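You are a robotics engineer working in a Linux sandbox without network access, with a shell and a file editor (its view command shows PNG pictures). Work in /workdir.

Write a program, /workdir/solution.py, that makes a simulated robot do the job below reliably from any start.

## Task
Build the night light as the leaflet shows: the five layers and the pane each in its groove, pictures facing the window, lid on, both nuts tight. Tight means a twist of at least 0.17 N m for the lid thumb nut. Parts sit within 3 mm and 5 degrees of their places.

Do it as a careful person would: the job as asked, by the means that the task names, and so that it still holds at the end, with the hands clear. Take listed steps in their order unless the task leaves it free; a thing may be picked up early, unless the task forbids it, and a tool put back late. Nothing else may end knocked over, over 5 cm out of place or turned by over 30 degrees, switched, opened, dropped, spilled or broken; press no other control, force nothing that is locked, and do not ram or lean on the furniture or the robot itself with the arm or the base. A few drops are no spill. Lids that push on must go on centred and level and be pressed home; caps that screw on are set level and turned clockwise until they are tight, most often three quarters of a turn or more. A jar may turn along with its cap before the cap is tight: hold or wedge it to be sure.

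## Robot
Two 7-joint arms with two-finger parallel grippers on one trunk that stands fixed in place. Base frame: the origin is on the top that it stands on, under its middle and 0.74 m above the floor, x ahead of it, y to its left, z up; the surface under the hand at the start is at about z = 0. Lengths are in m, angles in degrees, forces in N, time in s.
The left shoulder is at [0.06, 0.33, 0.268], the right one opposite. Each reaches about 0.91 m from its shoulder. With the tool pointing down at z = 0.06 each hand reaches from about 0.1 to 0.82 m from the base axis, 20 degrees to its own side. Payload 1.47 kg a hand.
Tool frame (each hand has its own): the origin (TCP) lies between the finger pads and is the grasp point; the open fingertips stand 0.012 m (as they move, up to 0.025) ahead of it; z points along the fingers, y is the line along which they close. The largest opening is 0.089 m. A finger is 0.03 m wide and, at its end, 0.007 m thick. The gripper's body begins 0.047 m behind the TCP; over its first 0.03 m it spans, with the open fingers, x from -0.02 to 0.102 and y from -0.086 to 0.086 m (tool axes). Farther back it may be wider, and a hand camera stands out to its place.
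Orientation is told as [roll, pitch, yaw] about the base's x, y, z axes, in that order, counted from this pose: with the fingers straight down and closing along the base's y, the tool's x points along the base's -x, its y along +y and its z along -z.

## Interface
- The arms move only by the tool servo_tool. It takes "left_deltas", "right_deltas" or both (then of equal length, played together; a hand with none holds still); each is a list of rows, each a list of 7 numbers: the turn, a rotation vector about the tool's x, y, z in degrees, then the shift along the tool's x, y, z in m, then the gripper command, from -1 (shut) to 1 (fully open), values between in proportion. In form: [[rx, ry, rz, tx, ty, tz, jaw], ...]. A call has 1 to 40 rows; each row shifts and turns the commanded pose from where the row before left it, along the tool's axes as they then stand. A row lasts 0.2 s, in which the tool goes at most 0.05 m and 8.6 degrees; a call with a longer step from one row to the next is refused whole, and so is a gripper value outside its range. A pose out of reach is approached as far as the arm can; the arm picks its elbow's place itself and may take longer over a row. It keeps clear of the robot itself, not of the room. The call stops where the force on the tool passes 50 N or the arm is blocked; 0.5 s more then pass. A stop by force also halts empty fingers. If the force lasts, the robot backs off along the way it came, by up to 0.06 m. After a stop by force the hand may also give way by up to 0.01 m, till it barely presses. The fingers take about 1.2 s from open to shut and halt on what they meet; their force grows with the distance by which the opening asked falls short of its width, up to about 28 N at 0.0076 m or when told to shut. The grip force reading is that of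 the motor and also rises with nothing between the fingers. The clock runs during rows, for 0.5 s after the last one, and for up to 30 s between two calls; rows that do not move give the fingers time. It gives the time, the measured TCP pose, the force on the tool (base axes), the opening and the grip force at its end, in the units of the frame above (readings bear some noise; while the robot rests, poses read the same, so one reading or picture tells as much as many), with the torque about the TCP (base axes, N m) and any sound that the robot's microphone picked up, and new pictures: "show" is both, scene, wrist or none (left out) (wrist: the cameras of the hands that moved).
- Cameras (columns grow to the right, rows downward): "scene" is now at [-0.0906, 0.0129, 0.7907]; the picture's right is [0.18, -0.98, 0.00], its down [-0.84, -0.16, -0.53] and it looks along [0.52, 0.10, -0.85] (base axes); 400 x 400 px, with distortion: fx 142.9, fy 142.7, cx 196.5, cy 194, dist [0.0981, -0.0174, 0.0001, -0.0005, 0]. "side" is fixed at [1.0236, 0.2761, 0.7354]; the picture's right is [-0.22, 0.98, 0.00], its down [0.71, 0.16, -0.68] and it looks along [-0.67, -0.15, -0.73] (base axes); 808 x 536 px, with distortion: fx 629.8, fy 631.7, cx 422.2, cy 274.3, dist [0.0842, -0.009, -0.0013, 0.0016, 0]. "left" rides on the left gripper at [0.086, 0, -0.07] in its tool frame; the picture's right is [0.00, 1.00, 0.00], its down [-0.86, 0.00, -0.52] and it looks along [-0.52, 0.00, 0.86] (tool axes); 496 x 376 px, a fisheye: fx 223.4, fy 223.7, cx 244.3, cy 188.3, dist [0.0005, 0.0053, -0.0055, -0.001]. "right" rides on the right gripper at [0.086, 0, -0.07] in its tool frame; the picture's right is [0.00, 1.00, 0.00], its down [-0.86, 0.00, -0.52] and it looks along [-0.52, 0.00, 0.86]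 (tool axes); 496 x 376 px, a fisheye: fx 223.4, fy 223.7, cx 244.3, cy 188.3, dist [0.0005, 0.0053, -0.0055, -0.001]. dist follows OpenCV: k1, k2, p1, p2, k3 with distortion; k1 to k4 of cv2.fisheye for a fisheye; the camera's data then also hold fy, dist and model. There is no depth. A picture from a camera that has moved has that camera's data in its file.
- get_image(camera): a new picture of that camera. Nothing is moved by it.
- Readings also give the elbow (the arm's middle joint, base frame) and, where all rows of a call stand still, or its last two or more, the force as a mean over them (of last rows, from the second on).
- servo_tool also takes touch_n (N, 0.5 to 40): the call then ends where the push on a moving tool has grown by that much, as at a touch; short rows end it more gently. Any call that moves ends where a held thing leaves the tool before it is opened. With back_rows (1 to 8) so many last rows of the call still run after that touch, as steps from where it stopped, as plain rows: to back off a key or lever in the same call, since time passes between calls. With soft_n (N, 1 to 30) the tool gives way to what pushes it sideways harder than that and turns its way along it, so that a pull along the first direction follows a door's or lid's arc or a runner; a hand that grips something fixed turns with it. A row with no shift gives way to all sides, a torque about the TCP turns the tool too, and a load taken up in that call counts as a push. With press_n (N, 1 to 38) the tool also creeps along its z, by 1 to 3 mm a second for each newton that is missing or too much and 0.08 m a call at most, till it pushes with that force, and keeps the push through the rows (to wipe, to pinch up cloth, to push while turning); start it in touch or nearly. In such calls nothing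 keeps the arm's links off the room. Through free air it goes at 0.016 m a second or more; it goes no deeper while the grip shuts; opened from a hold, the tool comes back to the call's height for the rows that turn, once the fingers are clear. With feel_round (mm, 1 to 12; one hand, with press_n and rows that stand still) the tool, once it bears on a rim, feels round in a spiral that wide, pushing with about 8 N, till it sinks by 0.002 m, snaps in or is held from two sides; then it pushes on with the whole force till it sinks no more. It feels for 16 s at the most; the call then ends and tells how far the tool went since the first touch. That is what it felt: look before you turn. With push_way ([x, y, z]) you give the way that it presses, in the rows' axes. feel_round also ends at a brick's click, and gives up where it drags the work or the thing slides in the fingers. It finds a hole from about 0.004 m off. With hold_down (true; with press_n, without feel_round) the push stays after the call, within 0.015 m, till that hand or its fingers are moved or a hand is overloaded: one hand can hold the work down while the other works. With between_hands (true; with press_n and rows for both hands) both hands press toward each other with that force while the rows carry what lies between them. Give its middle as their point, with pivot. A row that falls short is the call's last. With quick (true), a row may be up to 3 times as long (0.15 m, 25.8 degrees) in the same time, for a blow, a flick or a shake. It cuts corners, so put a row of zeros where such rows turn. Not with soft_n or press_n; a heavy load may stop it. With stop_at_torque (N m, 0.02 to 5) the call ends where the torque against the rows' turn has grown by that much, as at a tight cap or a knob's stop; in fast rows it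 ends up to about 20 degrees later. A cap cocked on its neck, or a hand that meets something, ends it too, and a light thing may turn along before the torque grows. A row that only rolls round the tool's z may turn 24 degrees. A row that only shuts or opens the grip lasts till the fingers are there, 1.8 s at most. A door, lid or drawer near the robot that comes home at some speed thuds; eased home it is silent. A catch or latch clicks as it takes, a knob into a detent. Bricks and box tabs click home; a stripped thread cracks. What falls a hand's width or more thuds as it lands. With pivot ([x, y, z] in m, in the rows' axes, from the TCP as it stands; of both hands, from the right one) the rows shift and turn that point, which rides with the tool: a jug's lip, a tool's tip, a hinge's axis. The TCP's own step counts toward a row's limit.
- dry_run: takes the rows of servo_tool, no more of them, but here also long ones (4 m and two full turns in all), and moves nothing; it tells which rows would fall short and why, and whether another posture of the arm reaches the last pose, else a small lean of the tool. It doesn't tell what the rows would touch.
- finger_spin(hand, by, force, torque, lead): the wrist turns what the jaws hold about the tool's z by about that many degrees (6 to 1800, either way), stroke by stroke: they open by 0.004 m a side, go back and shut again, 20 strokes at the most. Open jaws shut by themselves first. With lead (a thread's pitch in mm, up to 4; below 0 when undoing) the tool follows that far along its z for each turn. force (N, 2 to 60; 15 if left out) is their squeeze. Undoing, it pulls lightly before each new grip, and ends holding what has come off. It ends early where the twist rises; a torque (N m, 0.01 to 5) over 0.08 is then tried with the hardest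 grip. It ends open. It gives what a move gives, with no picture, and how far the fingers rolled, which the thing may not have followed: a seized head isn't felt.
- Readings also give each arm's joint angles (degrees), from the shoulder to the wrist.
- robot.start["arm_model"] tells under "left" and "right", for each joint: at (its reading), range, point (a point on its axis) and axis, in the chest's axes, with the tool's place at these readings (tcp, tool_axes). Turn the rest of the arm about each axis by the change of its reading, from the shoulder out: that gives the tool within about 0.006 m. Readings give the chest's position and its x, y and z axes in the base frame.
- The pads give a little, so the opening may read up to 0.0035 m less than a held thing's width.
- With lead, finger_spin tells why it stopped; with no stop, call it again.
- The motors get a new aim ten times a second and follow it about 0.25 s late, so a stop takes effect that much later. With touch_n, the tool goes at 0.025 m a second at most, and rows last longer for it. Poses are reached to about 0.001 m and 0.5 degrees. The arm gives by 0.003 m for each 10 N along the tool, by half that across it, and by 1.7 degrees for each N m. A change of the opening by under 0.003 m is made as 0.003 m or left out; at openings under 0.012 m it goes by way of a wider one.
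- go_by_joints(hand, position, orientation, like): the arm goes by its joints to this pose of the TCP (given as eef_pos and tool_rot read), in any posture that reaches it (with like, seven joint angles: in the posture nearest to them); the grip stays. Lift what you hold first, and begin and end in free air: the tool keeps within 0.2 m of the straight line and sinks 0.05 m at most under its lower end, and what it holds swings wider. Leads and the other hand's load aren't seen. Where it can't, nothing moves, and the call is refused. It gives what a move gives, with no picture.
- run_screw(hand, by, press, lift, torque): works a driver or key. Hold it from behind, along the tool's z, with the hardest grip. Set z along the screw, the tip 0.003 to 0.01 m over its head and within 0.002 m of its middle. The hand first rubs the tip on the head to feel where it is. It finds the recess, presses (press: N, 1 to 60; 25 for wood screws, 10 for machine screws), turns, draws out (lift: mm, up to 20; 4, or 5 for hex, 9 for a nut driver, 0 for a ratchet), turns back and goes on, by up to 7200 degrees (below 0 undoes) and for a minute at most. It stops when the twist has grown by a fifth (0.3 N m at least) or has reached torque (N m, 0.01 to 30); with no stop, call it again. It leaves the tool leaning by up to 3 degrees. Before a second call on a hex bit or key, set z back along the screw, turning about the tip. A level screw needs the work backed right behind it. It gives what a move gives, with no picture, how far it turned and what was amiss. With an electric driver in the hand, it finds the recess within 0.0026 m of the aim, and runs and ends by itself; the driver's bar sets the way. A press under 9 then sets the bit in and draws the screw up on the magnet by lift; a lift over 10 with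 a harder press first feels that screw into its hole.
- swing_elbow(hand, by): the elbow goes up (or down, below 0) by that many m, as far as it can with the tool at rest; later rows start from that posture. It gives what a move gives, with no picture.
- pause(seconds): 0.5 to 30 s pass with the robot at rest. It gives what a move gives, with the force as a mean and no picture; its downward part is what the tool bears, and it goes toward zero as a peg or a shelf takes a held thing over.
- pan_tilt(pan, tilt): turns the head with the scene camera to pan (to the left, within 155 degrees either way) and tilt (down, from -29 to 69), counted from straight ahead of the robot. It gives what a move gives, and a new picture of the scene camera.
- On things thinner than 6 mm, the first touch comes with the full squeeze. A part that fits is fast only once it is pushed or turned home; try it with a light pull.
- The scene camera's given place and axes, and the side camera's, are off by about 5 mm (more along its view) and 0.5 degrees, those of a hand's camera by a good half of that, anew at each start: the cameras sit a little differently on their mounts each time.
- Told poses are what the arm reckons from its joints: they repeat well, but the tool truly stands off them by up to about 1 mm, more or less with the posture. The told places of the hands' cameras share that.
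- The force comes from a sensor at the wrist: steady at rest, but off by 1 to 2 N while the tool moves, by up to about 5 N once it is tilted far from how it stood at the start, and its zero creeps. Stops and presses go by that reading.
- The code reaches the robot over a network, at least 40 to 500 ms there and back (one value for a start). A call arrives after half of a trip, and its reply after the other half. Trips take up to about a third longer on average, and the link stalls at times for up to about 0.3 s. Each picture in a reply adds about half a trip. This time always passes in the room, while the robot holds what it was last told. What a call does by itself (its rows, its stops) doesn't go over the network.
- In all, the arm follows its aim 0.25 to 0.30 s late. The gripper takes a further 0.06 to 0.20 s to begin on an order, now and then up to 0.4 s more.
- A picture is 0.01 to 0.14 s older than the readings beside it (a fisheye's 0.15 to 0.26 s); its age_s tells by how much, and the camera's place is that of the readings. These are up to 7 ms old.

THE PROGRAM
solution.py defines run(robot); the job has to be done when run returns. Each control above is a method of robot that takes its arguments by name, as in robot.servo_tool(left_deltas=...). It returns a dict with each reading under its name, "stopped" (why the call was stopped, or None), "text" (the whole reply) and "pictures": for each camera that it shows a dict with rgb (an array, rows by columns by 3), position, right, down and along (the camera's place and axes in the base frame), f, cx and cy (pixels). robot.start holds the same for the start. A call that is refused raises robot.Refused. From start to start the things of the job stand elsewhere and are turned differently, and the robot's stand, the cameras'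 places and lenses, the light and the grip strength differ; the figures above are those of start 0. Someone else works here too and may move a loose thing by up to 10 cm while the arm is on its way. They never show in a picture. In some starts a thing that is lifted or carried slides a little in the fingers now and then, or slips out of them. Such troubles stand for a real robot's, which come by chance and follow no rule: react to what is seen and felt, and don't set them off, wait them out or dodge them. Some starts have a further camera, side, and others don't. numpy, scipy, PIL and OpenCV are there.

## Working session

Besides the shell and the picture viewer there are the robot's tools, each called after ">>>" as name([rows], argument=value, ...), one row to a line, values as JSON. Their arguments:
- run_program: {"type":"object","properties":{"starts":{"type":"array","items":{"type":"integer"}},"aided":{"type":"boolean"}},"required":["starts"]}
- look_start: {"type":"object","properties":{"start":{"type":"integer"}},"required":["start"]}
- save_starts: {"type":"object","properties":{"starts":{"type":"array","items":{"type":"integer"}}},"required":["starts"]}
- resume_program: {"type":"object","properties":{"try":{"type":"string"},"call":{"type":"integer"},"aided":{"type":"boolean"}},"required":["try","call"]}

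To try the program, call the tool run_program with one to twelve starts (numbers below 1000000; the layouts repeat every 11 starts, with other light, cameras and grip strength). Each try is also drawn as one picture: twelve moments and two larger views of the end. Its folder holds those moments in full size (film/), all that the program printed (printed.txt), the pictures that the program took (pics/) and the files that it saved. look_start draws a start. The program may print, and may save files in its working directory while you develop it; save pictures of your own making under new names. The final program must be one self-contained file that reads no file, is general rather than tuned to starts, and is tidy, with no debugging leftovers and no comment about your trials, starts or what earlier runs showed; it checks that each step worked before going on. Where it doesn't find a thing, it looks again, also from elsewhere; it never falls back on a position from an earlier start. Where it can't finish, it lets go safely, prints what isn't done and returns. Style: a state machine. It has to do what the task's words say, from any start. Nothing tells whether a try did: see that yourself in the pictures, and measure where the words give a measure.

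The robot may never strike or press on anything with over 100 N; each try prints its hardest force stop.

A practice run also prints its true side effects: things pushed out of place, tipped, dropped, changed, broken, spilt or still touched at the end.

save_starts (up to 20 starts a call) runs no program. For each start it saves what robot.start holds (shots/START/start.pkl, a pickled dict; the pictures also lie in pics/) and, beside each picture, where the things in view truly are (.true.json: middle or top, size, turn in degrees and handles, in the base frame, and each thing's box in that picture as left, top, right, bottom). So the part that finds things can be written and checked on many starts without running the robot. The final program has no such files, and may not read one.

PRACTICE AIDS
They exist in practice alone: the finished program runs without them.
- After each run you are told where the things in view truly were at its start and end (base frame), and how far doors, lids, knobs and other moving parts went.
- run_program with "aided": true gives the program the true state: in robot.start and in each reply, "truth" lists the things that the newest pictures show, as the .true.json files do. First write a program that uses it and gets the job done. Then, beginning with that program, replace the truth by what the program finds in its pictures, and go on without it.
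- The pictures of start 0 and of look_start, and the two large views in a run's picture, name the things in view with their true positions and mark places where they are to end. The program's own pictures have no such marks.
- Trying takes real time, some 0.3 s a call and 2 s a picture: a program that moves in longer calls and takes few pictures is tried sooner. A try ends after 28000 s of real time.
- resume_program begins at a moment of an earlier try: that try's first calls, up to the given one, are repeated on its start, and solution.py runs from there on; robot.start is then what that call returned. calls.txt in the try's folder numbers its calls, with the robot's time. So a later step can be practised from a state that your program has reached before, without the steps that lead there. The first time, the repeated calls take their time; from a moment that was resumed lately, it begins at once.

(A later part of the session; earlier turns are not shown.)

```bash
cd /workdir; cat src/f_steps.py src/g_machine.py
```

```text
# ---------------------------------------------------------------------------------------- steps

class State(Enum):
    FIND = auto()
    PICK = auto()
    AIM = auto()
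    PLACE = auto()
    RUN_DOWN = auto()
    TIGHTEN = auto()
    CHECK = auto()
    PUT_BACK = auto()
    NEXT = auto()
    FINISH = auto()
    DONE = auto()


# Where a part is set, from where it is reckoned to fit, as one attempt after another misses.
OFFSETS = [(0, 0), (0.0012, 0), (-0.0012, 0), (0, 0.0012), (0, -0.0012)]


class Step:
    """Takes one part to its place. A method for each state does its work and returns the next."""
    side = "right"
    carry_height = CLEAR_HEIGHT

    def __init__(self, bench, thing, name):
        self.bench, self.thing, self.name = bench, thing, name
        self.pose = None  # where the part was last seen
        self.hold = None  # the tool's pose for taking it
        self.grip = None  # its pose in the tool's frame
        self.goal = None  # the tool's pose with the part in its place
        self.misses = 0

    @property
    def arm(self):
        return self.bench.arm

    def sightings(self, height, yaws=HALF_TURN):
        return self.bench.sightings(self.thing, height, self.pose, yaws, [self.bench.case_box()])

    def take(self, width, load):
        """Goes down to the hold and grasps the part, which the fingers centre between them."""
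        arm = self.arm
        if not arm.feel_toward(self.hold, 0.005):
            raise Trouble("the fingers met something on their way down")
        arm.grasp(width, load)
        x, _, z = place_of(inverse(arm.pose) @ self.pose)
        nominal = inverse(self.hold) @ upright(self.pose)
        self.grip = shift(x, 0, z) @ turn(*rotation_between(np.eye(4), nominal))

    def measure_grip(self, view, freedom):
        """Corrects the part's pose in the hand from this picture."""
        seen = self.thing.refine([view], view.tool @ self.grip, freedom, (6, 3, 2, 1.5))
        if seen is None:
            raise Trouble("it doesn't sit in the hand as it should")
        self.grip = inverse(view.tool) @ seen

    def raised(self, lift):
        return shift(z=lift) @ self.goal

    def line_up(self, lift, points, tolerance):
        """Holds the part this far above its place, with these points of it right over theirs."""
        self.goal = self.goal @ shift(*OFFSETS[self.misses % len(OFFSETS)])
        self.arm.settle(self.raised(lift), apply(self.grip, points), tolerance)

    def lower(self, lift, near_enough, step):
        """Lowers the part until it is `lift` above its place or rests on something."""
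        arm = self.arm
        bottom, limit = (self.raised(height)[2, 3] for height in (lift, near_enough))
        arm.feel_toward(self.raised(lift), step)
        if arm.height > limit:
            arm.ease_down(0.006)
            arm.feel_toward(at_height(arm.pose, bottom), step)
        if arm.height > limit:
            self.misses += 1
            arm.move(at_height(arm.aim, self.carry_height), GENTLE)
            raise Trouble("it didn't go into its place")

    def put_back(self):
        """Sets the part down where it was taken from."""
        arm = self.arm
        arm.travel(at_height(self.hold, self.carry_height), self.carry_height, 0.02)
        for aside in (0, 0.0015, -0.0015, 0.003, -0.003):
            spot = self.hold @ shift(y=aside)
            arm.move(shift(z=0.03) @ spot, GENTLE)
            arm.settle(shift(z=0.022) @ spot, [place_of(self.grip)])
            arm.feel_toward(spot)
            if arm.height < spot[2, 3] + 0.009:
                break
        arm.open(arm.width + 0.02)
        return State.FIND


class PlateStep(Step):
    side = "left"
    carry_height = 0.25
    HOLD_HEIGHT = 0.007  # of the TCP over the top edge
    LOAD = ((-0.075, -0.003, 0.004), (0.075, 0.003, 0.11))
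    FEET = [(-PLATE_LENGTH / 2, 0, -PLATE_HEIGHT), (PLATE_LENGTH / 2, 0, -PLATE_HEIGHT)]

    def __init__(self, bench, groove):
        super().__init__(bench, PLATES[groove], PLATES[groove].name)
        self.seat = shift(0, (groove - 2.5) * GROOVE_PITCH, GROOVE_TOP)

    @staticmethod
    def viewpoint(pose):
        """The tool pose that has the camera in the plate's plane."""
        return overhead(place_of(pose), 180 + wrap(yaw_of(pose), 180), pose[2, 3] + 0.085, 0.04)

    def find_front(self, sky):
        """The sky's pose with +y toward the side that shows the moon."""
        xs, zs = np.meshgrid(np.linspace(-0.06, 0.06, 80), np.linspace(-0.06, -0.01, 20))
        face = np.dstack([xs, 0 * xs, zs])
        counts = []
        for side in (1, -1):
            self.arm.travel(self.viewpoint(sky @ shift(y=side * 0.06)))
            yellow = chroma(50)(self.arm.look().colours(apply(sky, face)))
            counts.append(np.sum(yellow > np.median(yellow) + 40))
        return sky if counts[0] >= counts[1] else sky @ turn(z=180)

    def find(self):
        bench = self.bench
        bench.use(self.side).open(0.024)
        pose = bench.locate(self.thing, self.sightings(RACK_TOP), self.viewpoint)
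        if bench.plates_front is None:
            bench.plates_front = self.find_front(upright(pose))
        self.pose = turned_like(pose, bench.plates_front)
        return State.PICK

    def pick(self):
        """A plate that has fallen back into its slot may lean. It is then taken above the slot as
        before, so that the fingers right it."""
        arm = self.arm
        hold = down(apply(self.pose, (0, 0, self.HOLD_HEIGHT)), yaw_of(self.viewpoint(self.pose)))
        lean = 0 if self.hold is None else (inverse(self.hold) @ hold)[1, 3]
        self.hold = hold @ shift(y=-lean) if abs(lean) < 0.009 else hold
        arm.travel(shift(z=0.03) @ self.hold)
        arm.settle(shift(z=0.024) @ self.hold, [(-0.07, 0, 0.1), (0.07, 0, 0.1)], 0.0006)
        self.take(PLATE_THICKNESS, self.LOAD)
        arm.move(at_height(self.hold, self.carry_height), GENTLE)
        return State.AIM

    def aim(self):
        bench, arm = self.bench, self.arm
        for _ in range(4):
            self.goal = bench.case @ self.seat @ inverse(self.grip)
            arm.travel(at_height(self.goal, self.carry_height), self.carry_height, 0.02)
            if bench.sight_case(arm.look()):
                break
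        self.goal = bench.case @ self.seat @ inverse(self.grip)
        arm.move(self.raised(PLATE_HEIGHT + 0.012), GENTLE)
        view = arm.look()
        if not bench.sight_case(view):
            raise Trouble("the case has moved")
        self.measure_grip(view, (0.5, 1, 0, 0.5, 0, 0.5))
        self.goal = bench.case @ self.seat @ inverse(self.grip)
        self.line_up(PLATE_HEIGHT + 0.009, self.FEET, 0.0005)
        return State.PLACE

    def place(self):
        """The fingers can't follow the plate all the way; it drops the last bit in its groove."""
        self.lower(0.012, PLATE_HEIGHT / 2, 0.005)
        self.arm.open(0.008)
        return State.CHECK

    def check(self):
        bench = self.bench
        arm = bench.use(self.side)
        arm.travel(self.viewpoint(bench.case @ self.seat), step=0.02)
        view = arm.look()
        bench.sight_case(view)
        seat = bench.case @ self.seat
        seen = self.thing.refine([view], seat, (1e3, 1e3, 10, 0, 0, 1e3), (5, 3, 2, 1.5))
        if seen is None or distance(seen, seat) > 0.005:
            raise Missing("it isn't home in its groove")
        return State.NEXT


class LidStep(Step):
    carry_height = 0.2
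    HOLD_HEIGHT = LAMP_TOP + 0.005
    LOAD = ((-0.092, -0.06, 0.02), (0.092, 0.06, 0.036))
    HOLES = [(-STUD_OFFSET, 0, 0), (STUD_OFFSET, 0, 0)]

    def __init__(self, bench):
        super().__init__(bench, LID, "lid")

    def hold_for(self, pose):
        """A reachable tool pose at the lamp box that keeps the camera off the case, or None."""
        on_case = pose[2, 3] > CASE_HEIGHT / 2
        for half in (0, 180):
            hold = down(apply(pose, (0, 0, self.HOLD_HEIGHT)), wrap(yaw_of(pose), 180) + half)
            if (on_case or self.bench.clears_case(hold)) and self.arm.reaches(hold):
                return hold
        return None

    def viewpoint(self, pose):
        self.hold = self.hold_for(pose)
        if self.hold is None:
            return None
        return overhead(place_of(pose), yaw_of(self.hold), max(CLEAR_HEIGHT, pose[2, 3] + 0.1), 0.03)

    def find(self):
        self.bench.use(self.side).open(0.06)
        self.pose = self.bench.locate(LID, self.sightings(LID_REST), self.viewpoint)
        return State.PICK

    def pick(self):
        arm = self.arm
        arm.travel(shift(z=0.04) @ self.hold)
        seen = LID.find(arm.look(), self.pose, 0.01, np.arange(-4, 5, 2))
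        if seen is None:
            raise Trouble("it isn't where it was")
        self.pose = seen
        self.hold = down(apply(seen, (0, 0, self.HOLD_HEIGHT)), yaw_of(turned_like(seen, self.hold)))
        self.take(LAMP_WIDTH, self.LOAD)
        arm.move(aloft(self.hold, self.carry_height), GENTLE)
        return State.AIM

    def goal_now(self):
        """The tool's pose with the lid on the case and the camera at the far end."""
        seat = at_height(self.bench.case, CASE_HEIGHT)
        goals = (pose @ inverse(self.grip) for pose in (seat, seat @ turn(z=180)))
        return max(goals, key=lambda goal: goal[0, 0])

    def aim(self):
        """The lid hides the case, so it is first held back far enough for one end to show."""
        bench, arm = self.bench, self.arm
        for _ in range(4):
            arm.travel(at_height(self.goal_now(), 0.24) @ shift(-0.035), self.carry_height, 0.02)
            if bench.sight_case(arm.look()):
                break
        self.goal = self.goal_now()
        arm.move(self.raised(0.04), GENTLE)
        self.measure_grip(arm.look(), (5, 1, 5, 0.3, 0.3, 0.5))
        self.goal = self.goal_now()
        self.line_up(0.028, self.HOLES, 0.0004)
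        return State.PLACE

    def place(self):
        self.lower(-0.006, 0.014, SLOW)
        self.arm.open(0.05)
        return State.CHECK

    def check(self):
        bench = self.bench
        arm = bench.use(self.side)
        seat = at_height(bench.case, CASE_HEIGHT)
        arm.travel(overhead(place_of(seat), yaw_of(self.goal_now()), 0.21, 0.07), self.carry_height, 0.02)
        self.pose = LID.find(arm.look(), seat, MOVED_BY, SMALL_TURNS)
        if self.pose is None or abs(self.pose[2, 3] - CASE_HEIGHT) > 0.003 or distance(self.pose, seat) > 0.006:
            raise Missing("it doesn't lie flat on the case")
        bench.case, bench.lid_on = at_height(self.pose, 0.0), True
        return State.NEXT


class NutStep(Step):
    HOLD_HEIGHT, TURN_HEIGHT = 0.0135, 0.0145  # of the TCP over its top
    LOAD = ((-0.013, -0.013, 0.012), (0.013, 0.013, 0.032))
    THREAD_START, SEATED = 0.137, 0.133  # heights of its top
    PITCH = 1.0  # mm
    SNUG, TIGHT, AIMED_AT = 0.1, 0.17, 0.2  # twists in N m

    def __init__(self, bench, end, name):
        super().__init__(bench, NUT, name)
        self.end = end
        self.twists = []  # the highest of each go at tightening

    def viewpoint(self, pose):
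        """Also chooses a reachable hold that keeps the camera off the case."""
        for yaw in self.arm.sign * np.array([0, 90, 45, 135, 180, -135]):
            self.hold = down(apply(pose, (0, 0, self.HOLD_HEIGHT)), yaw)
            goal = overhead(place_of(pose), yaw, CLEAR_HEIGHT)
            if self.bench.clears_case(self.hold) and self.arm.reaches(goal, aloft(self.hold, CLEAR_HEIGHT), self.hold):
                return goal
        return None

    def find(self):
        self.bench.use(self.side).open(0.05)
        self.pose = self.bench.locate(NUT, self.sightings(BOARD_TOP + NUT_HEIGHT, [0]), self.viewpoint, [0])
        return State.PICK

    def pick(self):
        arm = self.arm
        arm.travel(shift(z=0.035) @ self.hold)
        seen = NUT.refine([self.bench.close_view, arm.look()], self.pose, ANY_PLACE, (10, 5, 2, 1.5))
        if seen is None:
            raise Trouble("it isn't where it was")
        self.pose = seen
        self.hold = down(apply(seen, (0, 0, self.HOLD_HEIGHT)), yaw_of(self.hold))
        arm.settle(shift(z=0.015) @ self.hold, [(0, 0, 0.02)])
        self.take(NUT_DIAMETER, self.LOAD)
        arm.move(shift(z=0.04) @ self.hold, GENTLE)
        arm.move(aloft(self.hold, CLEAR_HEIGHT), GENTLE)
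        return State.AIM

    def stud(self, height=STUD_TOP):
        return self.bench.case @ shift(self.end * STUD_OFFSET, 0, height)

    def look_at_stud(self):
        """A picture from right above the stud, with the fingers over the lid."""
        for _ in range(4):
            yaw = yaw_of(self.bench.case) + (180 if self.end > 0 else 0)
            self.arm.travel(overhead(place_of(self.stud()), yaw, 0.185), step=0.02)
            view = self.arm.look()
            if self.bench.sight_case(view):
                return view
        raise Trouble("the case doesn't keep still")

    def aim(self):
        arm = self.arm
        view = self.look_at_stud()
        stud = STUD.find(view, self.stud(), 0.003, [0])
        if stud is None:
            raise Trouble("its stud isn't to be seen")
        seen, _ = fit([view], NUT_HOLE, green, view.tool @ self.grip, (0, 0, 5, 0, 0, 0), (6, 3, 1.5))
        self.grip = inverse(view.tool) @ seen
        tool = down((*stud[:2, 3], self.THREAD_START), yaw_of(view.tool))
        self.goal = tool @ shift(*-place_of(self.grip))
        arm.travel(self.raised(0.02), step=0.02)
        self.line_up(0.013, [(0, 0, -NUT_HEIGHT)], 0.0003)
        return State.PLACE

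    def place(self):
        self.lower(-0.004, 0.005, 0.002)
        self.pose = at_height(upright(self.goal @ self.grip), self.THREAD_START)
        self.arm.open(0.034)
        return State.RUN_DOWN

    def run_down(self):
        arm = self.arm
        self.hold = down(apply(self.pose, (0, 0, self.TURN_HEIGHT)), yaw_of(arm.pose))
        if distance(arm.pose, self.hold) > 0.01:
            arm.travel(shift(z=0.015) @ self.hold)
        if not arm.feel_toward(self.hold):
            raise Trouble("the fingers met something on their way down")
        if not any(arm.spin(900, self.SNUG, self.PITCH) for _ in range(3)):
            raise Trouble("it doesn't run down its thread")
        return State.TIGHTEN

    def tighten(self):
        """Turns it in small steps with the hardest grip, one step past the twist aimed at.
        The twist is the mean of three readings."""
        arm = self.arm
        arm.move(at_height(arm.pose, self.SEATED + self.TURN_HEIGHT), SLOW)
        zero, readings, twist = arm.twist, [], 0.0
        arm.grasp(NUT_DIAMETER, None)
        for _ in range(10):
            arm.play([arm.row(0, 0, 3, 0, 0, 0)])
            if twist >= self.AIMED_AT:
                break
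            readings.append(arm.twist - zero)
            twist = max(twist, sum(readings[-3:]) / 3)
        self.twists.append(twist)
        return State.CHECK

    def check(self):
        """Two pictures tell how high the nut sits."""
        arm = self.bench.use(self.side)
        arm.open(0.04)
        above = self.look_at_stud()
        seen = NUT.find(above, self.stud(self.SEATED), 0.004, [0])
        if seen is None:
            raise Missing("it isn't on its stud")
        arm.move(arm.aim @ shift(0.06), 0.02)
        self.pose, _ = fit([above, arm.look()], NUT.edges, NUT.fine, seen, ANY_PLACE, (10, 5, 2, 1.5))
        if self.twists and distance(self.pose, self.stud(self.SEATED)) > 0.0025:
            self.twists = []
            raise Trouble("it doesn't sit on the lid")
        if max(self.twists, default=0) < self.AIMED_AT and len(self.twists) < 4:
            return State.RUN_DOWN
        if max(self.twists) < self.TIGHT:
            print(f"The {self.name} may not be tight: the twist only read {max(self.twists):.2f} N m.")
        return State.NEXT


# -------------------------------------------------------------------------------- state machine

MOST_TROUBLES = 8  # for one part


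class Machine:
    def __init__(self, robot):
        self.robot = robot
        self.bench = Bench(robot)
        self.steps = [PlateStep(self.bench, groove) for groove in range(len(PLATES))]
        self.steps += [LidStep(self.bench), NutStep(self.bench, 1, "first nut"),
                       NutStep(self.bench, -1, "second nut")]
        self.troubles = 0

    def run(self):
        state = State.FIND
        while state is not State.DONE:
            try:
                state = self.handler(state)()
            except (Trouble, self.robot.Refused) as trouble:
                state = self.recover(state, trouble)
            if self.troubles > MOST_TROUBLES and state not in (State.PUT_BACK, State.NEXT, State.DONE):
                state = State.FINISH

    def handler(self, state):
        owner = self if state in (State.NEXT, State.FINISH) else self.steps[0]
        return getattr(owner, state.name.lower())

    def recover(self, state, trouble):
        """The state to go on from after this trouble."""
        if state is State.FINISH:
            return State.DONE
        step, arm = self.steps[0], self.bench.arm
        print(f"{step.name}, {state.name}: {trouble}")
        self.troubles += 1
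        if isinstance(trouble, OutOfReach):
            step.side = OTHER[step.side]
        if isinstance(trouble, CaseLost):
            arm.mount = None
        if arm is not None and arm.load is not None:
            if state is State.PUT_BACK and self.troubles > MOST_TROUBLES + 2:
                return State.FINISH
            hopeless = isinstance(trouble, (OutOfReach, CaseLost)) or self.troubles % 3 == 0
            return State.PUT_BACK if hopeless or state is State.PUT_BACK else State.AIM
        if isinstance(trouble, Missing) or state in (State.FIND, State.PICK, State.PUT_BACK):
            return State.FIND
        return State.CHECK

    def next(self):
        self.steps.pop(0)
        self.troubles = 0
        return State.FIND if self.steps else State.FINISH

    def finish(self):
        if self.steps:
            print("Not done:", ", ".join(step.name for step in self.steps))
        if self.bench.arm is not None:
            self.bench.arm.park()
        return State.DONE


def run(robot):
    Machine(robot).run()
```

```bash
cd /workdir; cat dev/debug.py; cat dev/e19.py; cat dev/e17.py; cat dev/t.py; cat dev/ed.py; ls runs | tail -30
```

```text
# ==== DEBUG (development only) ====
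import pickle as _pk, time as _tm, traceback as _tb
np.set_printoptions(precision=2, suppress=True, linewidth=200)
_LOG = open('log.txt', 'w'); _N = [0]; _T = {}; _NOW = [0.0, 0]; _KEEP = True; _SKIP = 0
def _log(*a): print('%6.1f #%d' % tuple(_NOW), *a, file=_LOG, flush=True)
def _p(T):
    if T is None: return 'None'
    return '%s y%.1f r%s' % (np.round(T[:3, 3] * 1000, 1), yaw_of(T), np.round(np.degrees(np.arcsin(T[2, :2])), 1))
def _truth(tr):
    for i, t in enumerate(tr or []):
        if 'centre' not in t: continue
        v = (tuple(t['centre']), t.get('yaw'), t.get('tilt'))
        if 'nut' in t['name']:
            v = (v[0], v[2])
            if v not in _T and not 0.14 < v[0][2]: _T[v] = 1; _log('      TRUTH nut', *v)
        elif _T.get(t['name']) != v:
            if t['name'] not in _T or 'layer' not in t['name'] and 'pane' not in t['name'] or abs(_T[t['name']][0][2] - v[0][2]) > 0.0005 or v[2] != _T[t['name']][2] or abs(v[0][2]-0.062)>0.002: _log('      TRUTH', t['name'], *v)
            _T[t['name']] = v
class _Robot:
    def __init__(s, r): s._r = r; s.start = r.start; s.Refused = r.Refused; s.reply = r.start; _truth(r.start.get('truth'))
    def __getattr__(s, n):
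        def call(**k):
            _NOW[1] += 1; r = getattr(s._r, n)(**k); _NOW[0] = r.get('time_s', _NOW[0]); s.reply = r
            if r.get('stopped') or n == 'finger_spin':
                h = k.get('hand') or ('left' if 'left_deltas' in k else 'right')
                _log('    stop', r[h + '_eef_pos'], r[h + '_tool_rot'], 'F', r[h + '_force'], r[h + '_torque'], 'w', r[h + '_grip_width'], 'J7', r[h + '_joint angles'][6], r['text'].split('head pan')[1][20:].strip().replace('\n', ' | ')[:170])
                if n == 'finger_spin': _log('      yaws', [(t['name'][-4:], t['yaw']) for t in r.get('truth', []) if 'nut' in t['name'] and t['centre'][2] > 0.1 or 'case' in t['name']])
            for h in ('left', 'right'):
                if k.get(h + '_deltas', [[0]*7])[0][2] == 3: _log('    turn', r[h + '_torque'][2], r[h + '_force'], r[h + '_grip_width'], r[h + '_eef_pos'][2], [t['yaw'] for t in r.get('truth', []) if 'nut' in t['name'] and t['centre'][2] > 0.1 or 'case' in t['name']])
                if n == 'servo_tool' and h + '_deltas' in k and 'short' in r['text']: _log('    short', r[h + '_eef_pos'], r[h + '_tool_rot'], r[h + '_joint angles'], r['text'].split('head pan')[1][20:].strip().replace('\n', ' | ')[:250])
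            _truth(r.get('truth')); return r
        return call
def _wrap(cls, name, after):
    f = getattr(cls, name) if cls else globals()[name]
    def g(*a, **k):
        r = f(*a, **k); after(r, *a, **k); return r
    setattr(cls, name, g) if cls else globals().__setitem__(name, g)
def _saw(v, arm):
    _N[0] += 1; v.n = _N[0]; d = dict(arm.robot.reply['pictures'][arm.side])
    d.update(p=arm.pose[:3, 3], R=arm.pose[:3, :3], w=arm.width, truth=arm.robot.reply.get('truth'), mount=arm.mount, load=arm.load)
    if _KEEP: _pk.dump(d, open('v%03d.pkl' % _N[0], 'wb'))
    _log('  look', _N[0], arm.side, _p(arm.pose))
_wrap(Arm, 'look', _saw)
_NAMES = {id(t.edges): t.name for t in [CASE, LID, STUD, NUT, *PLATES]}
_wrap(None, 'fit', lambda r, V, E, *a, **k: _log('    fit', _NAMES.get(id(E), '?'), [v.n for v in V], _p(r[0]), 'sup %.2f' % r[1], a[4] if len(a) > 4 else ''))
_wrap(Arm, 'settle', lambda r, arm, goal, pts, *a: _log('    settled', np.round((apply(arm.pose, pts) - apply(goal, pts))[:, :2].ravel() * 1000, 1), _p(arm.pose)))
_wrap(Arm, 'feel_toward', lambda r, arm, goal, *a, **k: _log('    felt', r, _p(arm.pose), 'goal z %.1f' % (1000 * goal[2, 3])))
_wrap(Arm, 'open', lambda r, arm, w: _log('    jaws', w, arm.width, 'T', arm.twist))
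for _n in ('take', 'measure_grip'): _wrap(Step, _n, lambda r, s, *a, **k: _log('    grip', np.round(place_of(s.grip) * 1000, 2), np.round(wrap(Rotation.from_matrix((TOOL_DOWN @ s.grip)[:3, :3]).as_euler('xyz', degrees=True), 180), 2)))
_wrap(Arm, 'park', lambda r, arm: _log('  parked', _p(arm.pose), arm.robot.reply[arm.side + '_joint angles'], arm.robot.reply[arm.side + '_elbow']))
_h = Machine.handler
def _handler(s, state):
    _log(s.steps[0].name if s.steps else '', state.name); return _h(s, state)
Machine.handler = _handler
_wrap(Machine, 'recover', lambda r, s, state, t: _log('TROUBLE', t, '->', r.name))
def run(robot):
    m = Machine(_Robot(robot)); del m.steps[:_SKIP]; m.bench.lid_on = _SKIP > 6
    m.run(); _log('END cpu %.0f' % _tm.process_time())

def run(robot):
    # simulated drops: every plate is let go once during its lift, until one doesn't fall back into its slot
    r = _Robot(robot); m = Machine(r); rng = np.random.default_rng(int(abs(robot.start['left_joint angles'][0] * 1000 + robot.start['right_joint angles'][0] * 10)))
    first = int(rng.integers(0, 6)); done = set(); move = Arm.move
    class Stop(Exception): pass
    def dropping(arm, goal, step=FAST):
        s = m.steps[0]; k = 9 - len(m.steps)
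        if k > 5: raise Stop
        if arm.load is None or k < first or k in done or arm.height > 0.125: return move(arm, goal, step)
        done.add(k); h = rng.uniform(0.02, 0.09); n = int(h / 0.01)
        rows = arm.rows(arm.aim, shift(z=h + 0.03) @ arm.aim, GENTLE)
        for row in rows[n - 1:]: row[6] = 2 * 0.007 / FULL_OPENING - 1
        arm.load = None; arm.opening = 0.007; arm.play(rows); arm.play([arm.row()] * 8); move(arm, at_height(arm.aim, 0.25)); arm.look()
        t = [t for t in r.reply['truth'] if t['name'].endswith(s.name)]
        t = t and (t[0]['centre'], t[0]['yaw'], t[0]['tilt'])
        print('DROP', s.name, '%.0f' % (h * 1000), t, 'call', _NOW[1])
        if not t or t[2] > 6: raise Stop
        raise Trouble('dropped')
    Arm.move = dropping
    try: m.run()
    except Stop: pass

def run(robot):
    r = _Robot(robot); m = Machine(r); b = m.bench; b.lid_on = True
    arm = b.arm = b.arms['right']; arm.mount = np.array(MOUNT); arm.opening = 0; arm.load = NutStep.LOAD
    b.case = level((0.4575, 0.1242, 0), -16.1); s = m.steps[-1]; s.grip = shift(-0.00045, 0, 0.0134) @ turn(y=180)
    for k, off in enumerate([(0, 0), (0.001, 0), (-0.001, 0), (0, 0.001), (0, -0.001), (0.0017, 0), (-0.0017, 0), (0, 0.0017), (0, -0.0017), (0, 0.003)]):
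        OFFSETS[0] = off; _log('=====', off)
        s.aim(); arm.look()
        if not arm.feel_toward(s.raised(0.003), 3, 0.002) or arm.height > s.raised(0.0045)[2, 3]:
            try:
                arm.play(arm.rows(arm.pose, at_height(arm.pose, s.raised(0.003)[2, 3]), 0.0005) + [arm.row()] * 3, soft_n=1.5, touch_n=12)
            except robot.Refused as e:
                _log('refused', e)
            arm.aim = arm.pose
            _log('  soft', _p(arm.pose), r.reply['right_force'])
        arm.feel_toward(at_height(arm.pose, 0.175), 3)
MOUNT=[1.53,-0.07,0.86,-0.17,0.06,-0.4,]
import sys,glob,pickle,time,os
import numpy as np, cv2
np.set_printoptions(precision=2,suppress=True,linewidth=200)
def build(*parts):
    g={'__name__':'sol'}
    import types; m=types.ModuleType('sol'); sys.modules['sol']=m
    exec(compile(''.join(open(f).read() for f in sorted(glob.glob('/workdir/src/*.py')) if not parts or os.path.basename(f)[0] in parts),'sol','exec'),m.__dict__); return m
def load(S,f,mount=None,extra=()):
    d=pickle.load(open(sorted(glob.glob(f))[0] if '*' in f else f,'rb'))
    T=np.eye(4); T[:3,:3]=d['R']; T[:3,3]=d['p']
    if mount is None: mount=d.get('mount') if d.get('mount') is not None else np.zeros(6)
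    if d.get('load') is not None: extra=[S.Box(T,*d['load'])] if extra=='load' else extra
    v=S.View(d,T,S.gripper_boxes(T,d['w'])+([] if extra=='load' else list(extra)),mount); v.truth=d.get('truth') or []; return v
def truth(S,v,name):
    t=[t for t in v.truth if t['name']==name]
    return S.level(t[0]['centre'],S.wrap(t[0]['yaw'],180)) if t else None
def draw(S,v,thing=None,pose=None,scale=2,reach=1.5,im=None,edges=None):
    if im is None: im=cv2.resize(v.rgb.astype(np.uint8),None,fx=scale,fy=scale,interpolation=cv2.INTER_CUBIC)[...,::-1].copy()
    if thing is not None and pose is not None:
        E=(edges or thing.edges).moved(pose); seen,found,px,_=S.find_edges(v,E,thing.fine,reach); u=v.project(E.point)
        for a,s,f,q in zip(u,seen,found,px):
            if s: cv2.circle(im,tuple(int(x) for x in np.round(((a+.5)*scale-.5)*16)),20,(0,255,0) if f and np.linalg.norm(q-a)<.8 else (0,0,255),-1,cv2.LINE_AA,4)
    return im
def sheet(ims,cols,f='/workdir/v1.png'):
    h=max(i.shape[0] for i in ims); w=max(i.shape[1] for i in ims)
    ims=[cv2.copyMakeBorder(i,0,h-i.shape[0],0,w-i.shape[1],cv2.BORDER_CONSTANT) for i in ims]
    while len(ims)%cols: ims.append(0*ims[0])
    cv2.imwrite(f,np.vstack([np.hstack(ims[i:i+cols]) for i in range(0,len(ims),cols)]))
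def crop(im,v,p,r,scale):
    u=(v.project(p)*scale).astype(int); im=cv2.copyMakeBorder(im,r*scale,r*scale,r*scale,r*scale,cv2.BORDER_CONSTANT); return im[u[1]:u[1]+2*r*scale,u[0]:u[0]+2*r*scale]
NAMES=['sky layer','mountain layer','forest layer','cottage layer','meadow layer','night light pane']
def xyy(S,T): return np.r_[T[:2,3]*1000,S.yaw_of(T)]
def sub(f,*pairs):
    f='/workdir/src/'+f if '/' not in f else f
    s=open(f).read()
    for a,b in zip(pairs[::2],pairs[1::2]):
        assert s.count(a)==1,(s.count(a),a)
        s=s.replace(a,b)
    open(f,'w').write(s)
def span(f,a,b,new):
    f='/workdir/src/'+f if '/' not in f else f
    s=open(f).read(); i=s.index(a); j=s.index(b,i) if b else len(s)
    open(f,'w').write(s[:i]+new+s[j:])
025_start8
026_start31
026_start32
026_start33
026_start34
026_start35
026_start36
026_start38
027_start40
027_start41
027_start42
027_start43
027_start44
027_start45
027_start46
027_start47
027_start48
027_start49
027_start50
027_start51
029_start100
029_start101
029_start102
029_start103
029_start104
029_start105
029_start107
029_start108
029_start118
029_start44
```

```bash
cd /workdir; awk "/#18[0-9] /{f=1} f{print; if(++n>=95) exit}" runs/029_start44/log.txt | cut -c1-190; echo; grep -n -B14 -A6 "sit in the hand" runs/029_start107/log.txt | cut -c1-170
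```

```text
 253.4 #180     jaws 0.024 0.0239 T 0.0
 253.4 #180     fit pane [27] [670.1  96.1 103. ] y0.1 r[0. 0.] sup 1.00 
 257.9 #184   look 31 left [624.   96.2 187.3] y180.0 r[-0.  -0.3]
 257.9 #184     fit pane [31] [669.8  96.1 103. ] y0.1 r[0. 0.] sup 1.00 
 257.9 #184 pane PICK
 263.1 #187     settled [ 0.4  0.1  0.4 -0. ] [670.4  96.2 134. ] y-180.0 r[-0.1  0. ]
 264.7 #188     felt True [668.9  95.8 109.7] y180.0 r[-0.1  0. ] goal z 110.0
 266.2 #189     jaws 0.0 0.0027 T 0.01
 266.2 #189     grip [0.05 0.   6.9 ] [-0.  0.  0.]
 269.2 #190       TRUTH night light pane (0.671, 0.096, 0.059) 180.0 5
 271.5 #191       TRUTH night light pane (0.671, 0.097, 0.059) 180.0 5
 273.5 #194   look 32 left [669.3  96.4 248.7] y-180.0 r[0. 0.]
 273.5 #194 TROUBLE dropped -> FIND
 273.5 #194 pane FIND
 275.0 #195     jaws 0.024 0.0239 T 0.01
 277.2 #199   look 33 left [623.4  96.3 187.7] y-180.0 r[0. 0.]
 277.2 #199     fit pane [33] [669.3  96.5 103. ] y0.0 r[0. 0.] sup 0.85 
 277.2 #199 pane PICK
 282.5 #202     settled [-0.4 -0.5 -0.4 -0.6] [668.9  95.6 133.1] y-180.0 r[0. 0.]
 284.2 #203     felt True [668.6  96.4 109.3] y-180.0 r[0. 0.] goal z 110.0
 285.6 #204       TRUTH night light pane (0.671, 0.096, 0.059) 180.0 5
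 285.6 #204     jaws 0.0 0.0027 T 0.0
 285.6 #204     grip [0.81 0.   6.1 ] [-0.  0.  0.]
 289.3 #205       TRUTH night light pane (0.671, 0.097, 0.199) 180.0 5
 289.3 #205 pane AIM
 292.4 #206       TRUTH night light pane (0.46, 0.183, 0.199) 178.0 5
 293.6 #207       TRUTH night light pane (0.46, 0.183, 0.2) 177.0 5
 293.6 #208   look 34 left [457.7 183.2 249.6] y177.4 r[-0.1 -0.1]
 293.6 #208     fit case [34] [457.3 145.8   0.7] y-2.5 r[0. 0.] sup 0.94 
 295.0 #209       TRUTH night light pane (0.46, 0.183, 0.178) 177.0 5
 296.1 #211   look 35 left [457.4 183.1 227.7] y177.4 r[-0.1 -0.1]
 296.1 #211     fit case [35] [457.1 146.    0.5] y-2.5 r[0. 0.] sup 0.88 
 296.1 #211     fit pane [35] [457.8 183.1 221.6] y-2.7 r[-0.1 -0.2] sup 0.50 
 296.1 #211 TROUBLE it doesn't sit in the hand as it should -> AIM
 296.1 #211 pane AIM
 297.3 #212       TRUTH night light pane (0.46, 0.183, 0.2) 177.0 5
 299.2 #215   look 36 left [457.3 183.  249.6] y177.4 r[-0.1 -0.1]
 299.2 #215     fit case [36] [457.2 145.7  -0. ] y-2.5 r[0. 0.] sup 0.83 
 300.7 #216       TRUTH night light pane (0.46, 0.183, 0.178) 177.0 5
 301.8 #217       TRUTH night light pane (0.46, 0.183, 0.177) 177.0 5
 301.8 #218   look 37 left [457.3 183.  227.2] y177.4 r[-0.1 -0.1]
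 301.8 #218     fit case [37] [457.1 146.    0.2] y-2.5 r[0. 0.] sup 0.93 
 301.8 #218     fit pane [37] [456.6 183.2 221.1] y-2.8 r[-0.1 -0. ] sup 0.58 
 301.8 #218 TROUBLE it doesn't sit in the hand as it should -> PUT_BACK
 301.8 #218 pane PUT_BACK
 303.0 #219       TRUTH night light pane (0.46, 0.183, 0.199) 177.0 5
 306.2 #220       TRUTH night light pane (0.671, 0.096, 0.199) 180.0 5
 309.3 #221       TRUTH night light pane (0.671, 0.096, 0.089) 180.0 5
 310.6 #222       TRUTH night light pane (0.671, 0.097, 0.08) 180.0 5
 312.2 #223       TRUTH night light pane (0.672, 0.096, 0.081) 180.0 5
 312.2 #223     settled [ 0.1 -0.4] [669.4  95.8 131.3] y-180.0 r[0.  0.1]
 314.2 #224     stop [0.6694, 0.0955, 0.1209] [0.1, -0.1, 180.0] F [-0.2, -0.1, 0.6] [0.01, 0.12, 0.0] w 0.0027 J7 14.6 stopped in row 7 (left hand): the force on the tool changed by as much
 314.2 #224       TRUTH night light pane (0.672, 0.096, 0.071) 180.0 5
 315.4 #225     stop [0.6694, 0.096, 0.1206] [0.1, 0.0, -180.0] F [-0.1, -0.2, -0.2] [0.03, -0.01, 0.0] w 0.0027 J7 14.6 stopped in row 3 (left hand): the force on the tool changed by as muc
 315.4 #225     felt False [669.4  96.  120.6] y-180.0 r[0.  0.1] goal z 110.0
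 316.4 #226       TRUTH night light pane (0.671, 0.095, 0.09) 180.0 5
 317.7 #227       TRUTH night light pane (0.671, 0.095, 0.082) 180.0 5
 317.7 #227     settled [-0.3 -0.3] [669.   94.3 132.4] y180.0 r[-0.1 -0.3]
 319.7 #228     stop [0.6691, 0.095, 0.1208] [-0.4, -0.3, -180.0] F [-0.4, -0.1, 0.6] [0.02, 0.07, 0.0] w 0.0027 J7 15.1 stopped in row 7 (left hand): the force on the tool changed by as muc
 319.7 #228       TRUTH night light pane (0.671, 0.095, 0.071) 180.0 5
 320.8 #229     stop [0.6686, 0.0954, 0.1212] [0.0, 0.2, -180.0] F [-0.2, -0.2, 0.1] [0.03, -0.01, 0.0] w 0.0027 J7 14.9 stopped in row 3 (left hand): the force on the tool changed by as muc
 320.8 #229     felt False [668.6  95.4 121.2] y-180.0 r[ 0.2 -0. ] goal z 110.0
 321.9 #230       TRUTH night light pane (0.673, 0.097, 0.091) 180.0 5
 323.1 #231       TRUTH night light pane (0.672, 0.097, 0.082) 180.0 5
 324.8 #232       TRUTH night light pane (0.672, 0.098, 0.082) 180.0 5
 326.5 #233       TRUTH night light pane (0.672, 0.097, 0.082) 180.0 5
 326.5 #233     settled [ 0.3 -0. ] [669.6  97.6 132.2] y-180.0 r[0.1 0. ]
 328.4 #234     stop [0.6693, 0.0973, 0.1208] [0.0, -0.3, 180.0] F [-0.4, -0.1, 0.3] [0.05, 0.12, -0.01] w 0.0027 J7 14.8 stopped in row 7 (left hand): the force on the tool changed by as mu
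 328.4 #234       TRUTH night light pane (0.672, 0.097, 0.071) 180.0 4
 329.6 #235     stop [0.6694, 0.0973, 0.1208] [0.0, -0.3, 180.0] F [-0.6, 0.0, 0.4] [0.04, 0.06, -0.01] w 0.0027 J7 14.8 stopped in row 3 (left hand): the force on the tool changed by as muc
 329.6 #235     felt False [669.4  97.3 120.8] y180.0 r[-0.3  0. ] goal z 110.0
 330.7 #236       TRUTH night light pane (0.672, 0.093, 0.09) 180.0 5
 331.9 #237       TRUTH night light pane (0.672, 0.093, 0.082) 180.0 5
 333.6 #238     settled [ 0.3 -0. ] [669.6  93.1 131.8] y-180.0 r[ 0.2 -0.1]
 335.6 #239     stop [0.6693, 0.0935, 0.1205] [0.4, -0.5, -179.9] F [-0.6, -0.1, 0.4] [0.02, 0.09, 0.0] w 0.0027 J7 15.1 stopped in row 7 (left hand): the force on the tool changed by as muc
 335.6 #239       TRUTH night light pane (0.671, 0.093, 0.07) -180.0 4
 336.8 #240     stop [0.6693, 0.0932, 0.121] [0.2, -0.1, -179.9] F [-0.6, -0.4, 1.0] [0.01, 0.17, 0.02] w 0.0027 J7 15.3 stopped in row 3 (left hand): the force on the tool changed by as muc
 336.8 #240       TRUTH night light pane (0.672, 0.093, 0.071) -180.0 5
 336.8 #240     felt False [669.3  93.2 121. ] y-179.9 r[-0.1  0.2] goal z 110.0
 337.8 #241       TRUTH night light pane (0.672, 0.099, 0.09) -180.0 5
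 339.1 #242       TRUTH night light pane (0.672, 0.099, 0.082) -180.0 5
 339.1 #242     settled [-0.2  0.1] [669.1  99.3 131.7] y-179.9 r[0.4 0.1]
 341.1 #243     stop [0.6692, 0.0987, 0.1208] [-0.5, 0.0, -180.0] F [-0.2, -0.2, 0.7] [0.06, 0.13, 0.0] w 0.0027 J7 15.3 stopped in row 7 (left hand): the force on the tool changed by as muc
 341.1 #243       TRUTH night light pane (0.672, 0.099, 0.071) 180.0 5
 342.3 #244     stop [0.6691, 0.1002, 0.1207] [0.0, -0.1, -179.9] F [-0.5, -0.2, 0.8] [0.04, 0.1, 0.0] w 0.0027 J7 14.9 stopped in row 3 (left hand): the force on the tool changed by as much
 342.3 #244       TRUTH night light pane (0.672, 0.1, 0.071) -180.0 5
 342.3 #244     felt False [669.1 100.2 120.7] y-179.9 r[-0.1  0. ] goal z 110.0
 343.5 #245       TRUTH night light pane (0.668, 0.094, 0.065) 180.0 6
 343.5 #245     jaws 0.0227 0.0229 T 0.0
 343.5 #245 pane FIND
 344.4 #246     jaws 0.024 0.0229 T 0.01
 345.7 #248       TRUTH night light pane (0.668, 0.043, 0.018) -180.0 90
 347.8 #251   look 38 left [623.1  96.1 187.7] y180.0 r[0.1 0.1]
 347.8 #251     fit pane [38] [657.7  31.5 103. ] y0.6 r[0. 0.] sup 0.59 
 347.8 #251     fit pane [33] [669.3  96.5 103. ] y0.0 r[0. 0.] sup 0.85 

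44-  73.5 #54     settled [0.5 0.5 0.5 0.1] [651.5 130.6 133.8] y-176.0 r[ 0.2 -0.1]
45-  75.3 #55     felt True [651.3 130.3 109.6] y-175.5 r[-0.2 -0.1] goal z 110.0
46-  77.1 #56     jaws 0.0 0.0028 T 0.01
47-  77.1 #56     grip [0.06 0.   6.8 ] [-0.  0.  0.]
48-  80.7 #57       TRUTH sky layer (0.652, 0.131, 0.194) -176.0 0
49-  80.7 #57 sky layer AIM
50-  83.5 #58       TRUTH sky layer (0.455, 0.118, 0.186) -167.0 0
51-  84.7 #59       TRUTH sky layer (0.455, 0.118, 0.184) -167.0 0
52-  84.7 #60   look 12 left [454.5 118.1 249.6] y-166.9 r[-0.1  0.2]
53-  84.7 #60     fit case [12] [445.7 155.8  -0.4] y13.1 r[0. 0.] sup 0.90 
54-  86.5 #61       TRUTH sky layer (0.455, 0.118, 0.163) -167.0 0
55-  87.7 #63   look 13 left [454.3 118.  228.7] y-166.9 r[-0.1  0.2]
56-  87.7 #63     fit case [13] [445.8 155.5   0.3] y13.1 r[0. 0.] sup 0.92 
57-  87.7 #63     fit sky layer [13] [454.4 117.8 221.9] y13.0 r[-0.1  0. ] sup 0.62 
58:  87.7 #63 TROUBLE it doesn't sit in the hand as it should -> AIM
59-  87.7 #63 sky layer AIM
60-  89.3 #64       TRUTH sky layer (0.455, 0.118, 0.184) -167.0 0
61-  91.5 #67   look 14 left [454.2 118.5 249.7] y-166.9 r[-0.1  0.2]
62-  91.5 #67     fit case [14] [445.5 155.7  -0.5] y13.1 r[0. 0.] sup 0.95 
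63-  93.3 #68       TRUTH sky layer (0.455, 0.118, 0.163) -167.0 0
64-  94.5 #70   look 15 left [453.9 118.  228.5] y-166.9 r[-0.1  0.2]
```

View /workdir/start0/pics/000_side.png

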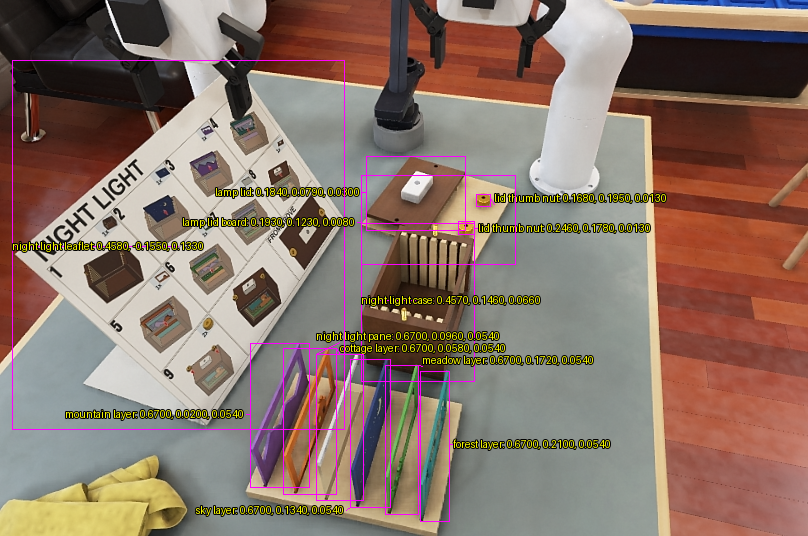

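```bash
cd /workdir; grep -c "END cpu" runs/*/log.txt | grep -c ":1"; grep -H "TROUBLE" runs/0[12][0-8]*/log.txt runs/019*/log.txt | sed 's/runs\///; s/\/log.txt//' | cut -c1-130 | head -70; sed -n 64,100p runs/029_start107/log.txt | cut -c1-150
```

```text
41
017_start1: 105.3 #70 TROUBLE the left hand didn't get where it should -> FIND
017_start1: 107.8 #72 TROUBLE the left hand didn't get where it should -> FIND
017_start1: 110.4 #74 TROUBLE the left hand didn't get where it should -> FIND
017_start1: 113.0 #76 TROUBLE the left hand didn't get where it should -> FIND
017_start1: 115.4 #78 TROUBLE the left hand didn't get where it should -> FIND
017_start1: 118.0 #80 TROUBLE the left hand didn't get where it should -> FINISH
017_start2:  94.2 #66 TROUBLE the left hand didn't get where it should -> FIND
017_start2:  96.8 #68 TROUBLE the left hand didn't get where it should -> FIND
017_start2:  99.3 #70 TROUBLE the left hand didn't get where it should -> FIND
017_start2: 101.9 #72 TROUBLE the left hand didn't get where it should -> FIND
017_start2: 104.5 #74 TROUBLE the left hand didn't get where it should -> FIND
017_start2: 106.9 #76 TROUBLE the left hand didn't get where it should -> FINISH
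017_start9: 105.5 #71 TROUBLE the left hand didn't get where it should -> FIND
017_start9: 108.2 #73 TROUBLE the left hand didn't get where it should -> FIND
017_start9: 110.9 #75 TROUBLE the left hand didn't get where it should -> FIND
017_start9: 113.6 #77 TROUBLE the left hand didn't get where it should -> FIND
017_start9: 116.3 #79 TROUBLE the left hand didn't get where it should -> FIND
017_start9: 119.0 #81 TROUBLE the left hand didn't get where it should -> FINISH
018_start1:  91.3 #69 TROUBLE the left hand didn't get where it should -> FIND
018_start1:  97.0 #74 TROUBLE the left hand didn't get where it should -> FIND
018_start1: 104.2 #79 TROUBLE the left hand didn't get where it should -> FIND
018_start1: 109.8 #84 TROUBLE the left hand didn't get where it should -> FIND
018_start1: 117.7 #90 TROUBLE the left hand didn't get where it should -> FIND
018_start1: 123.3 #95 TROUBLE the left hand didn't get where it should -> FINISH
018_start2:  90.9 #71 TROUBLE the left hand didn't get where it should -> FIND
018_start2:  96.4 #76 TROUBLE the left hand didn't get where it should -> FIND
018_start2: 102.0 #81 TROUBLE the left hand didn't get where it should -> FIND
018_start2: 107.6 #86 TROUBLE the left hand didn't get where it should -> FIND
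018_start2: 113.3 #91 TROUBLE the left hand didn't get where it should -> FIND
018_start2: 119.8 #97 TROUBLE the left hand didn't get where it should -> FINISH
018_start9: 100.4 #76 TROUBLE the left hand didn't get where it should -> FIND
018_start9: 108.7 #84 TROUBLE the left hand didn't get where it should -> FIND
018_start9: 117.7 #93 TROUBLE the left hand didn't get where it should -> FIND
018_start9: 127.6 #101 TROUBLE the left hand didn't get where it should -> FIND
018_start9: 138.2 #110 TROUBLE the left hand didn't get where it should -> FIND
018_start9: 147.5 #118 TROUBLE the left hand didn't get where it should -> FINISH
022_start1: 283.9 #231 TROUBLE it doesn't sit in the hand as it should -> AIM
022_start1: 289.1 #238 TROUBLE it doesn't sit in the hand as it should -> AIM
022_start1: 294.2 #245 TROUBLE it doesn't sit in the hand as it should -> PUT_BACK
022_start1: 334.8 #277 TROUBLE it doesn't sit in the hand as it should -> AIM
022_start1: 589.7 #383 TROUBLE the twist didn't rise far enough -> CHECK
022_start1: 627.3 #396 TROUBLE the twist didn't rise far enough -> CHECK
022_start1: 666.9 #409 TROUBLE the twist didn't rise far enough -> CHECK
022_start1: 707.1 #442 TROUBLE its stud isn't to be seen -> AIM
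022_start1: 709.0 #445 TROUBLE its stud isn't to be seen -> AIM
022_start1: 710.9 #448 TROUBLE its stud isn't to be seen -> PUT_BACK
022_start1: 753.7 #476 TROUBLE its stud isn't to be seen -> AIM
022_start1: 755.6 #479 TROUBLE its stud isn't to be seen -> AIM
022_start1: 757.5 #482 TROUBLE its stud isn't to be seen -> PUT_BACK
022_start2: 585.9 #377 TROUBLE it didn't go into its place -> AIM
022_start2: 597.7 #387 TROUBLE it didn't go into its place -> AIM
022_start2: 609.6 #397 TROUBLE it didn't go into its place -> PUT_BACK
022_start2: 659.0 #434 TROUBLE it didn't go into its place -> AIM
022_start4: 136.2 #116 TROUBLE it slipped out of the fingers -> FIND
022_start4: 282.8 #233 TROUBLE it doesn't sit in the hand as it should -> AIM
022_start4: 288.0 #240 TROUBLE it doesn't sit in the hand as it should -> AIM
022_start4: 293.3 #247 TROUBLE it doesn't sit in the hand as it should -> PUT_BACK
022_start4: 333.5 #279 TROUBLE it doesn't sit in the hand as it should -> AIM
022_start4: 338.7 #286 TROUBLE it doesn't sit in the hand as it should -> AIM
022_start4: 343.9 #293 TROUBLE it doesn't sit in the hand as it should -> PUT_BACK
022_start4: 420.9 #367 TROUBLE the left hand didn't get where it should -> FIND
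022_start4: 495.1 #437 TROUBLE the right hand finds no pane within its reach -> FIND
022_start4: 582.3 #521 TROUBLE the left hand finds no pane within its reach -> FIND
022_start5: 593.7 #361 TROUBLE its stud isn't to be seen -> AIM
022_start5: 595.7 #364 TROUBLE its stud isn't to be seen -> AIM
022_start5: 597.8 #367 TROUBLE its stud isn't to be seen -> PUT_BACK
022_start5: 639.9 #394 TROUBLE its stud isn't to be seen -> AIM
022_start5: 642.0 #397 TROUBLE its stud isn't to be seen -> AIM
022_start5: 644.0 #400 TROUBLE its stud isn't to be seen -> PUT_BACK
022_start5: 684.7 #427 TROUBLE its stud isn't to be seen -> AIM
  94.5 #70   look 15 left [453.9 118.  228.5] y-166.9 r[-0.1  0.2]
  94.5 #70     fit case [15] [445.8 155.9  -0.5] y13.1 r[0. 0.] sup 0.90 
  94.5 #70     fit sky layer [15] [454.  118.  221.7] y13.1 r[-0.1 -0.1] sup 0.73 
  94.5 #70     grip [ 0.09 -0.01  6.8 ] [ 0.15  0.   -0.03]
  96.3 #71       TRUTH sky layer (0.455, 0.118, 0.16) -167.0 0
  98.1 #72       TRUTH sky layer (0.456, 0.119, 0.16) -167.0 0
  99.9 #73       TRUTH sky layer (0.455, 0.119, 0.16) -167.0 0
 101.7 #74       TRUTH sky layer (0.455, 0.119, 0.161) -166.0 0
 103.5 #75       TRUTH sky layer (0.455, 0.119, 0.161) -167.0 0
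 103.5 #75     settled [-0.1  0.4 -0.1  0.4] [454.  119.4 226.1] y-166.9 r[0.1 0. ]
 103.5 #75 sky layer PLACE
 108.3 #76       TRUTH sky layer (0.455, 0.119, 0.064) -167.0 0
 108.3 #76     felt True [453.6 119.2 129.4] y-166.9 r[ 0.1 -0.1] goal z 129.8
 109.9 #77       TRUTH sky layer (0.455, 0.119, 0.062) -167.0 0
 109.9 #77     jaws 0.008 0.008 T 0.01
 109.9 #77 sky layer CHECK
 114.0 #81   look 16 left [409.3 109.1 196.5] y-166.9 r[ 0.1 -0.1]
 114.0 #81     fit case [16] [445.8 155.6   0. ] y13.0 r[0. 0.] sup 0.95 
 114.0 #81     fit sky layer [16] [454.7 119.2 111.3] y13.1 r[0. 0.] sup 1.00 
 114.0 #81 sky layer NEXT
 114.0 #81 mountain layer FIND
 115.8 #82     jaws 0.024 0.0241 T 0.01
 115.8 #82     fit mountain layer [9] [660.2  16.4 103. ] y4.4 r[0. 0.] sup 1.00 
 122.2 #86   look 17 left [614.6  12.7 188.4] y-175.7 r[-0.2  0.1]
 122.2 #86     fit mountain layer [17] [660.1  16.9 103. ] y4.3 r[0. 0.] sup 1.00 
 122.2 #86 mountain layer PICK
 133.4 #92     settled [0.4 0.2 0.4 0.3] [660.4  16.6 134. ] y-175.7 r[ 0.1 -0.3]
 135.2 #93     felt True [659.9  17.1 109.7] y-175.7 r[0.1 0.2] goal z 110.0
 136.8 #94     jaws 0.0 0.0028 T 0.02
 136.8 #94     grip [0.15 0.   6.8 ] [0. 0. 0.]
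 138.5 #95     stop [0.6601, 0.0174, 0.1585] [0.2, 0.2, -175.7] F [0.1, 0.3, 0.5] [-0.02, 0.0, 0.01] w 0.0 J7 21.5 stopped in row 6 (left hand): the h
 138.5 #95       TRUTH mountain layer (0.661, 0.02, 0.054) -176.0 4
 138.5 #95 TROUBLE it slipped out of the fingers -> FIND
 138.5 #95 mountain layer FIND
 140.1 #96     jaws 0.024 0.0241 T 0.01
 143.8 #101   look 18 left [614.3  13.4 187.5] y-175.7 r[0.2 0.2]
 143.8 #101     fit mountain layer [18] [660.7  23.3 103. ] y4.2 r[0. 0.] sup 1.00 
```

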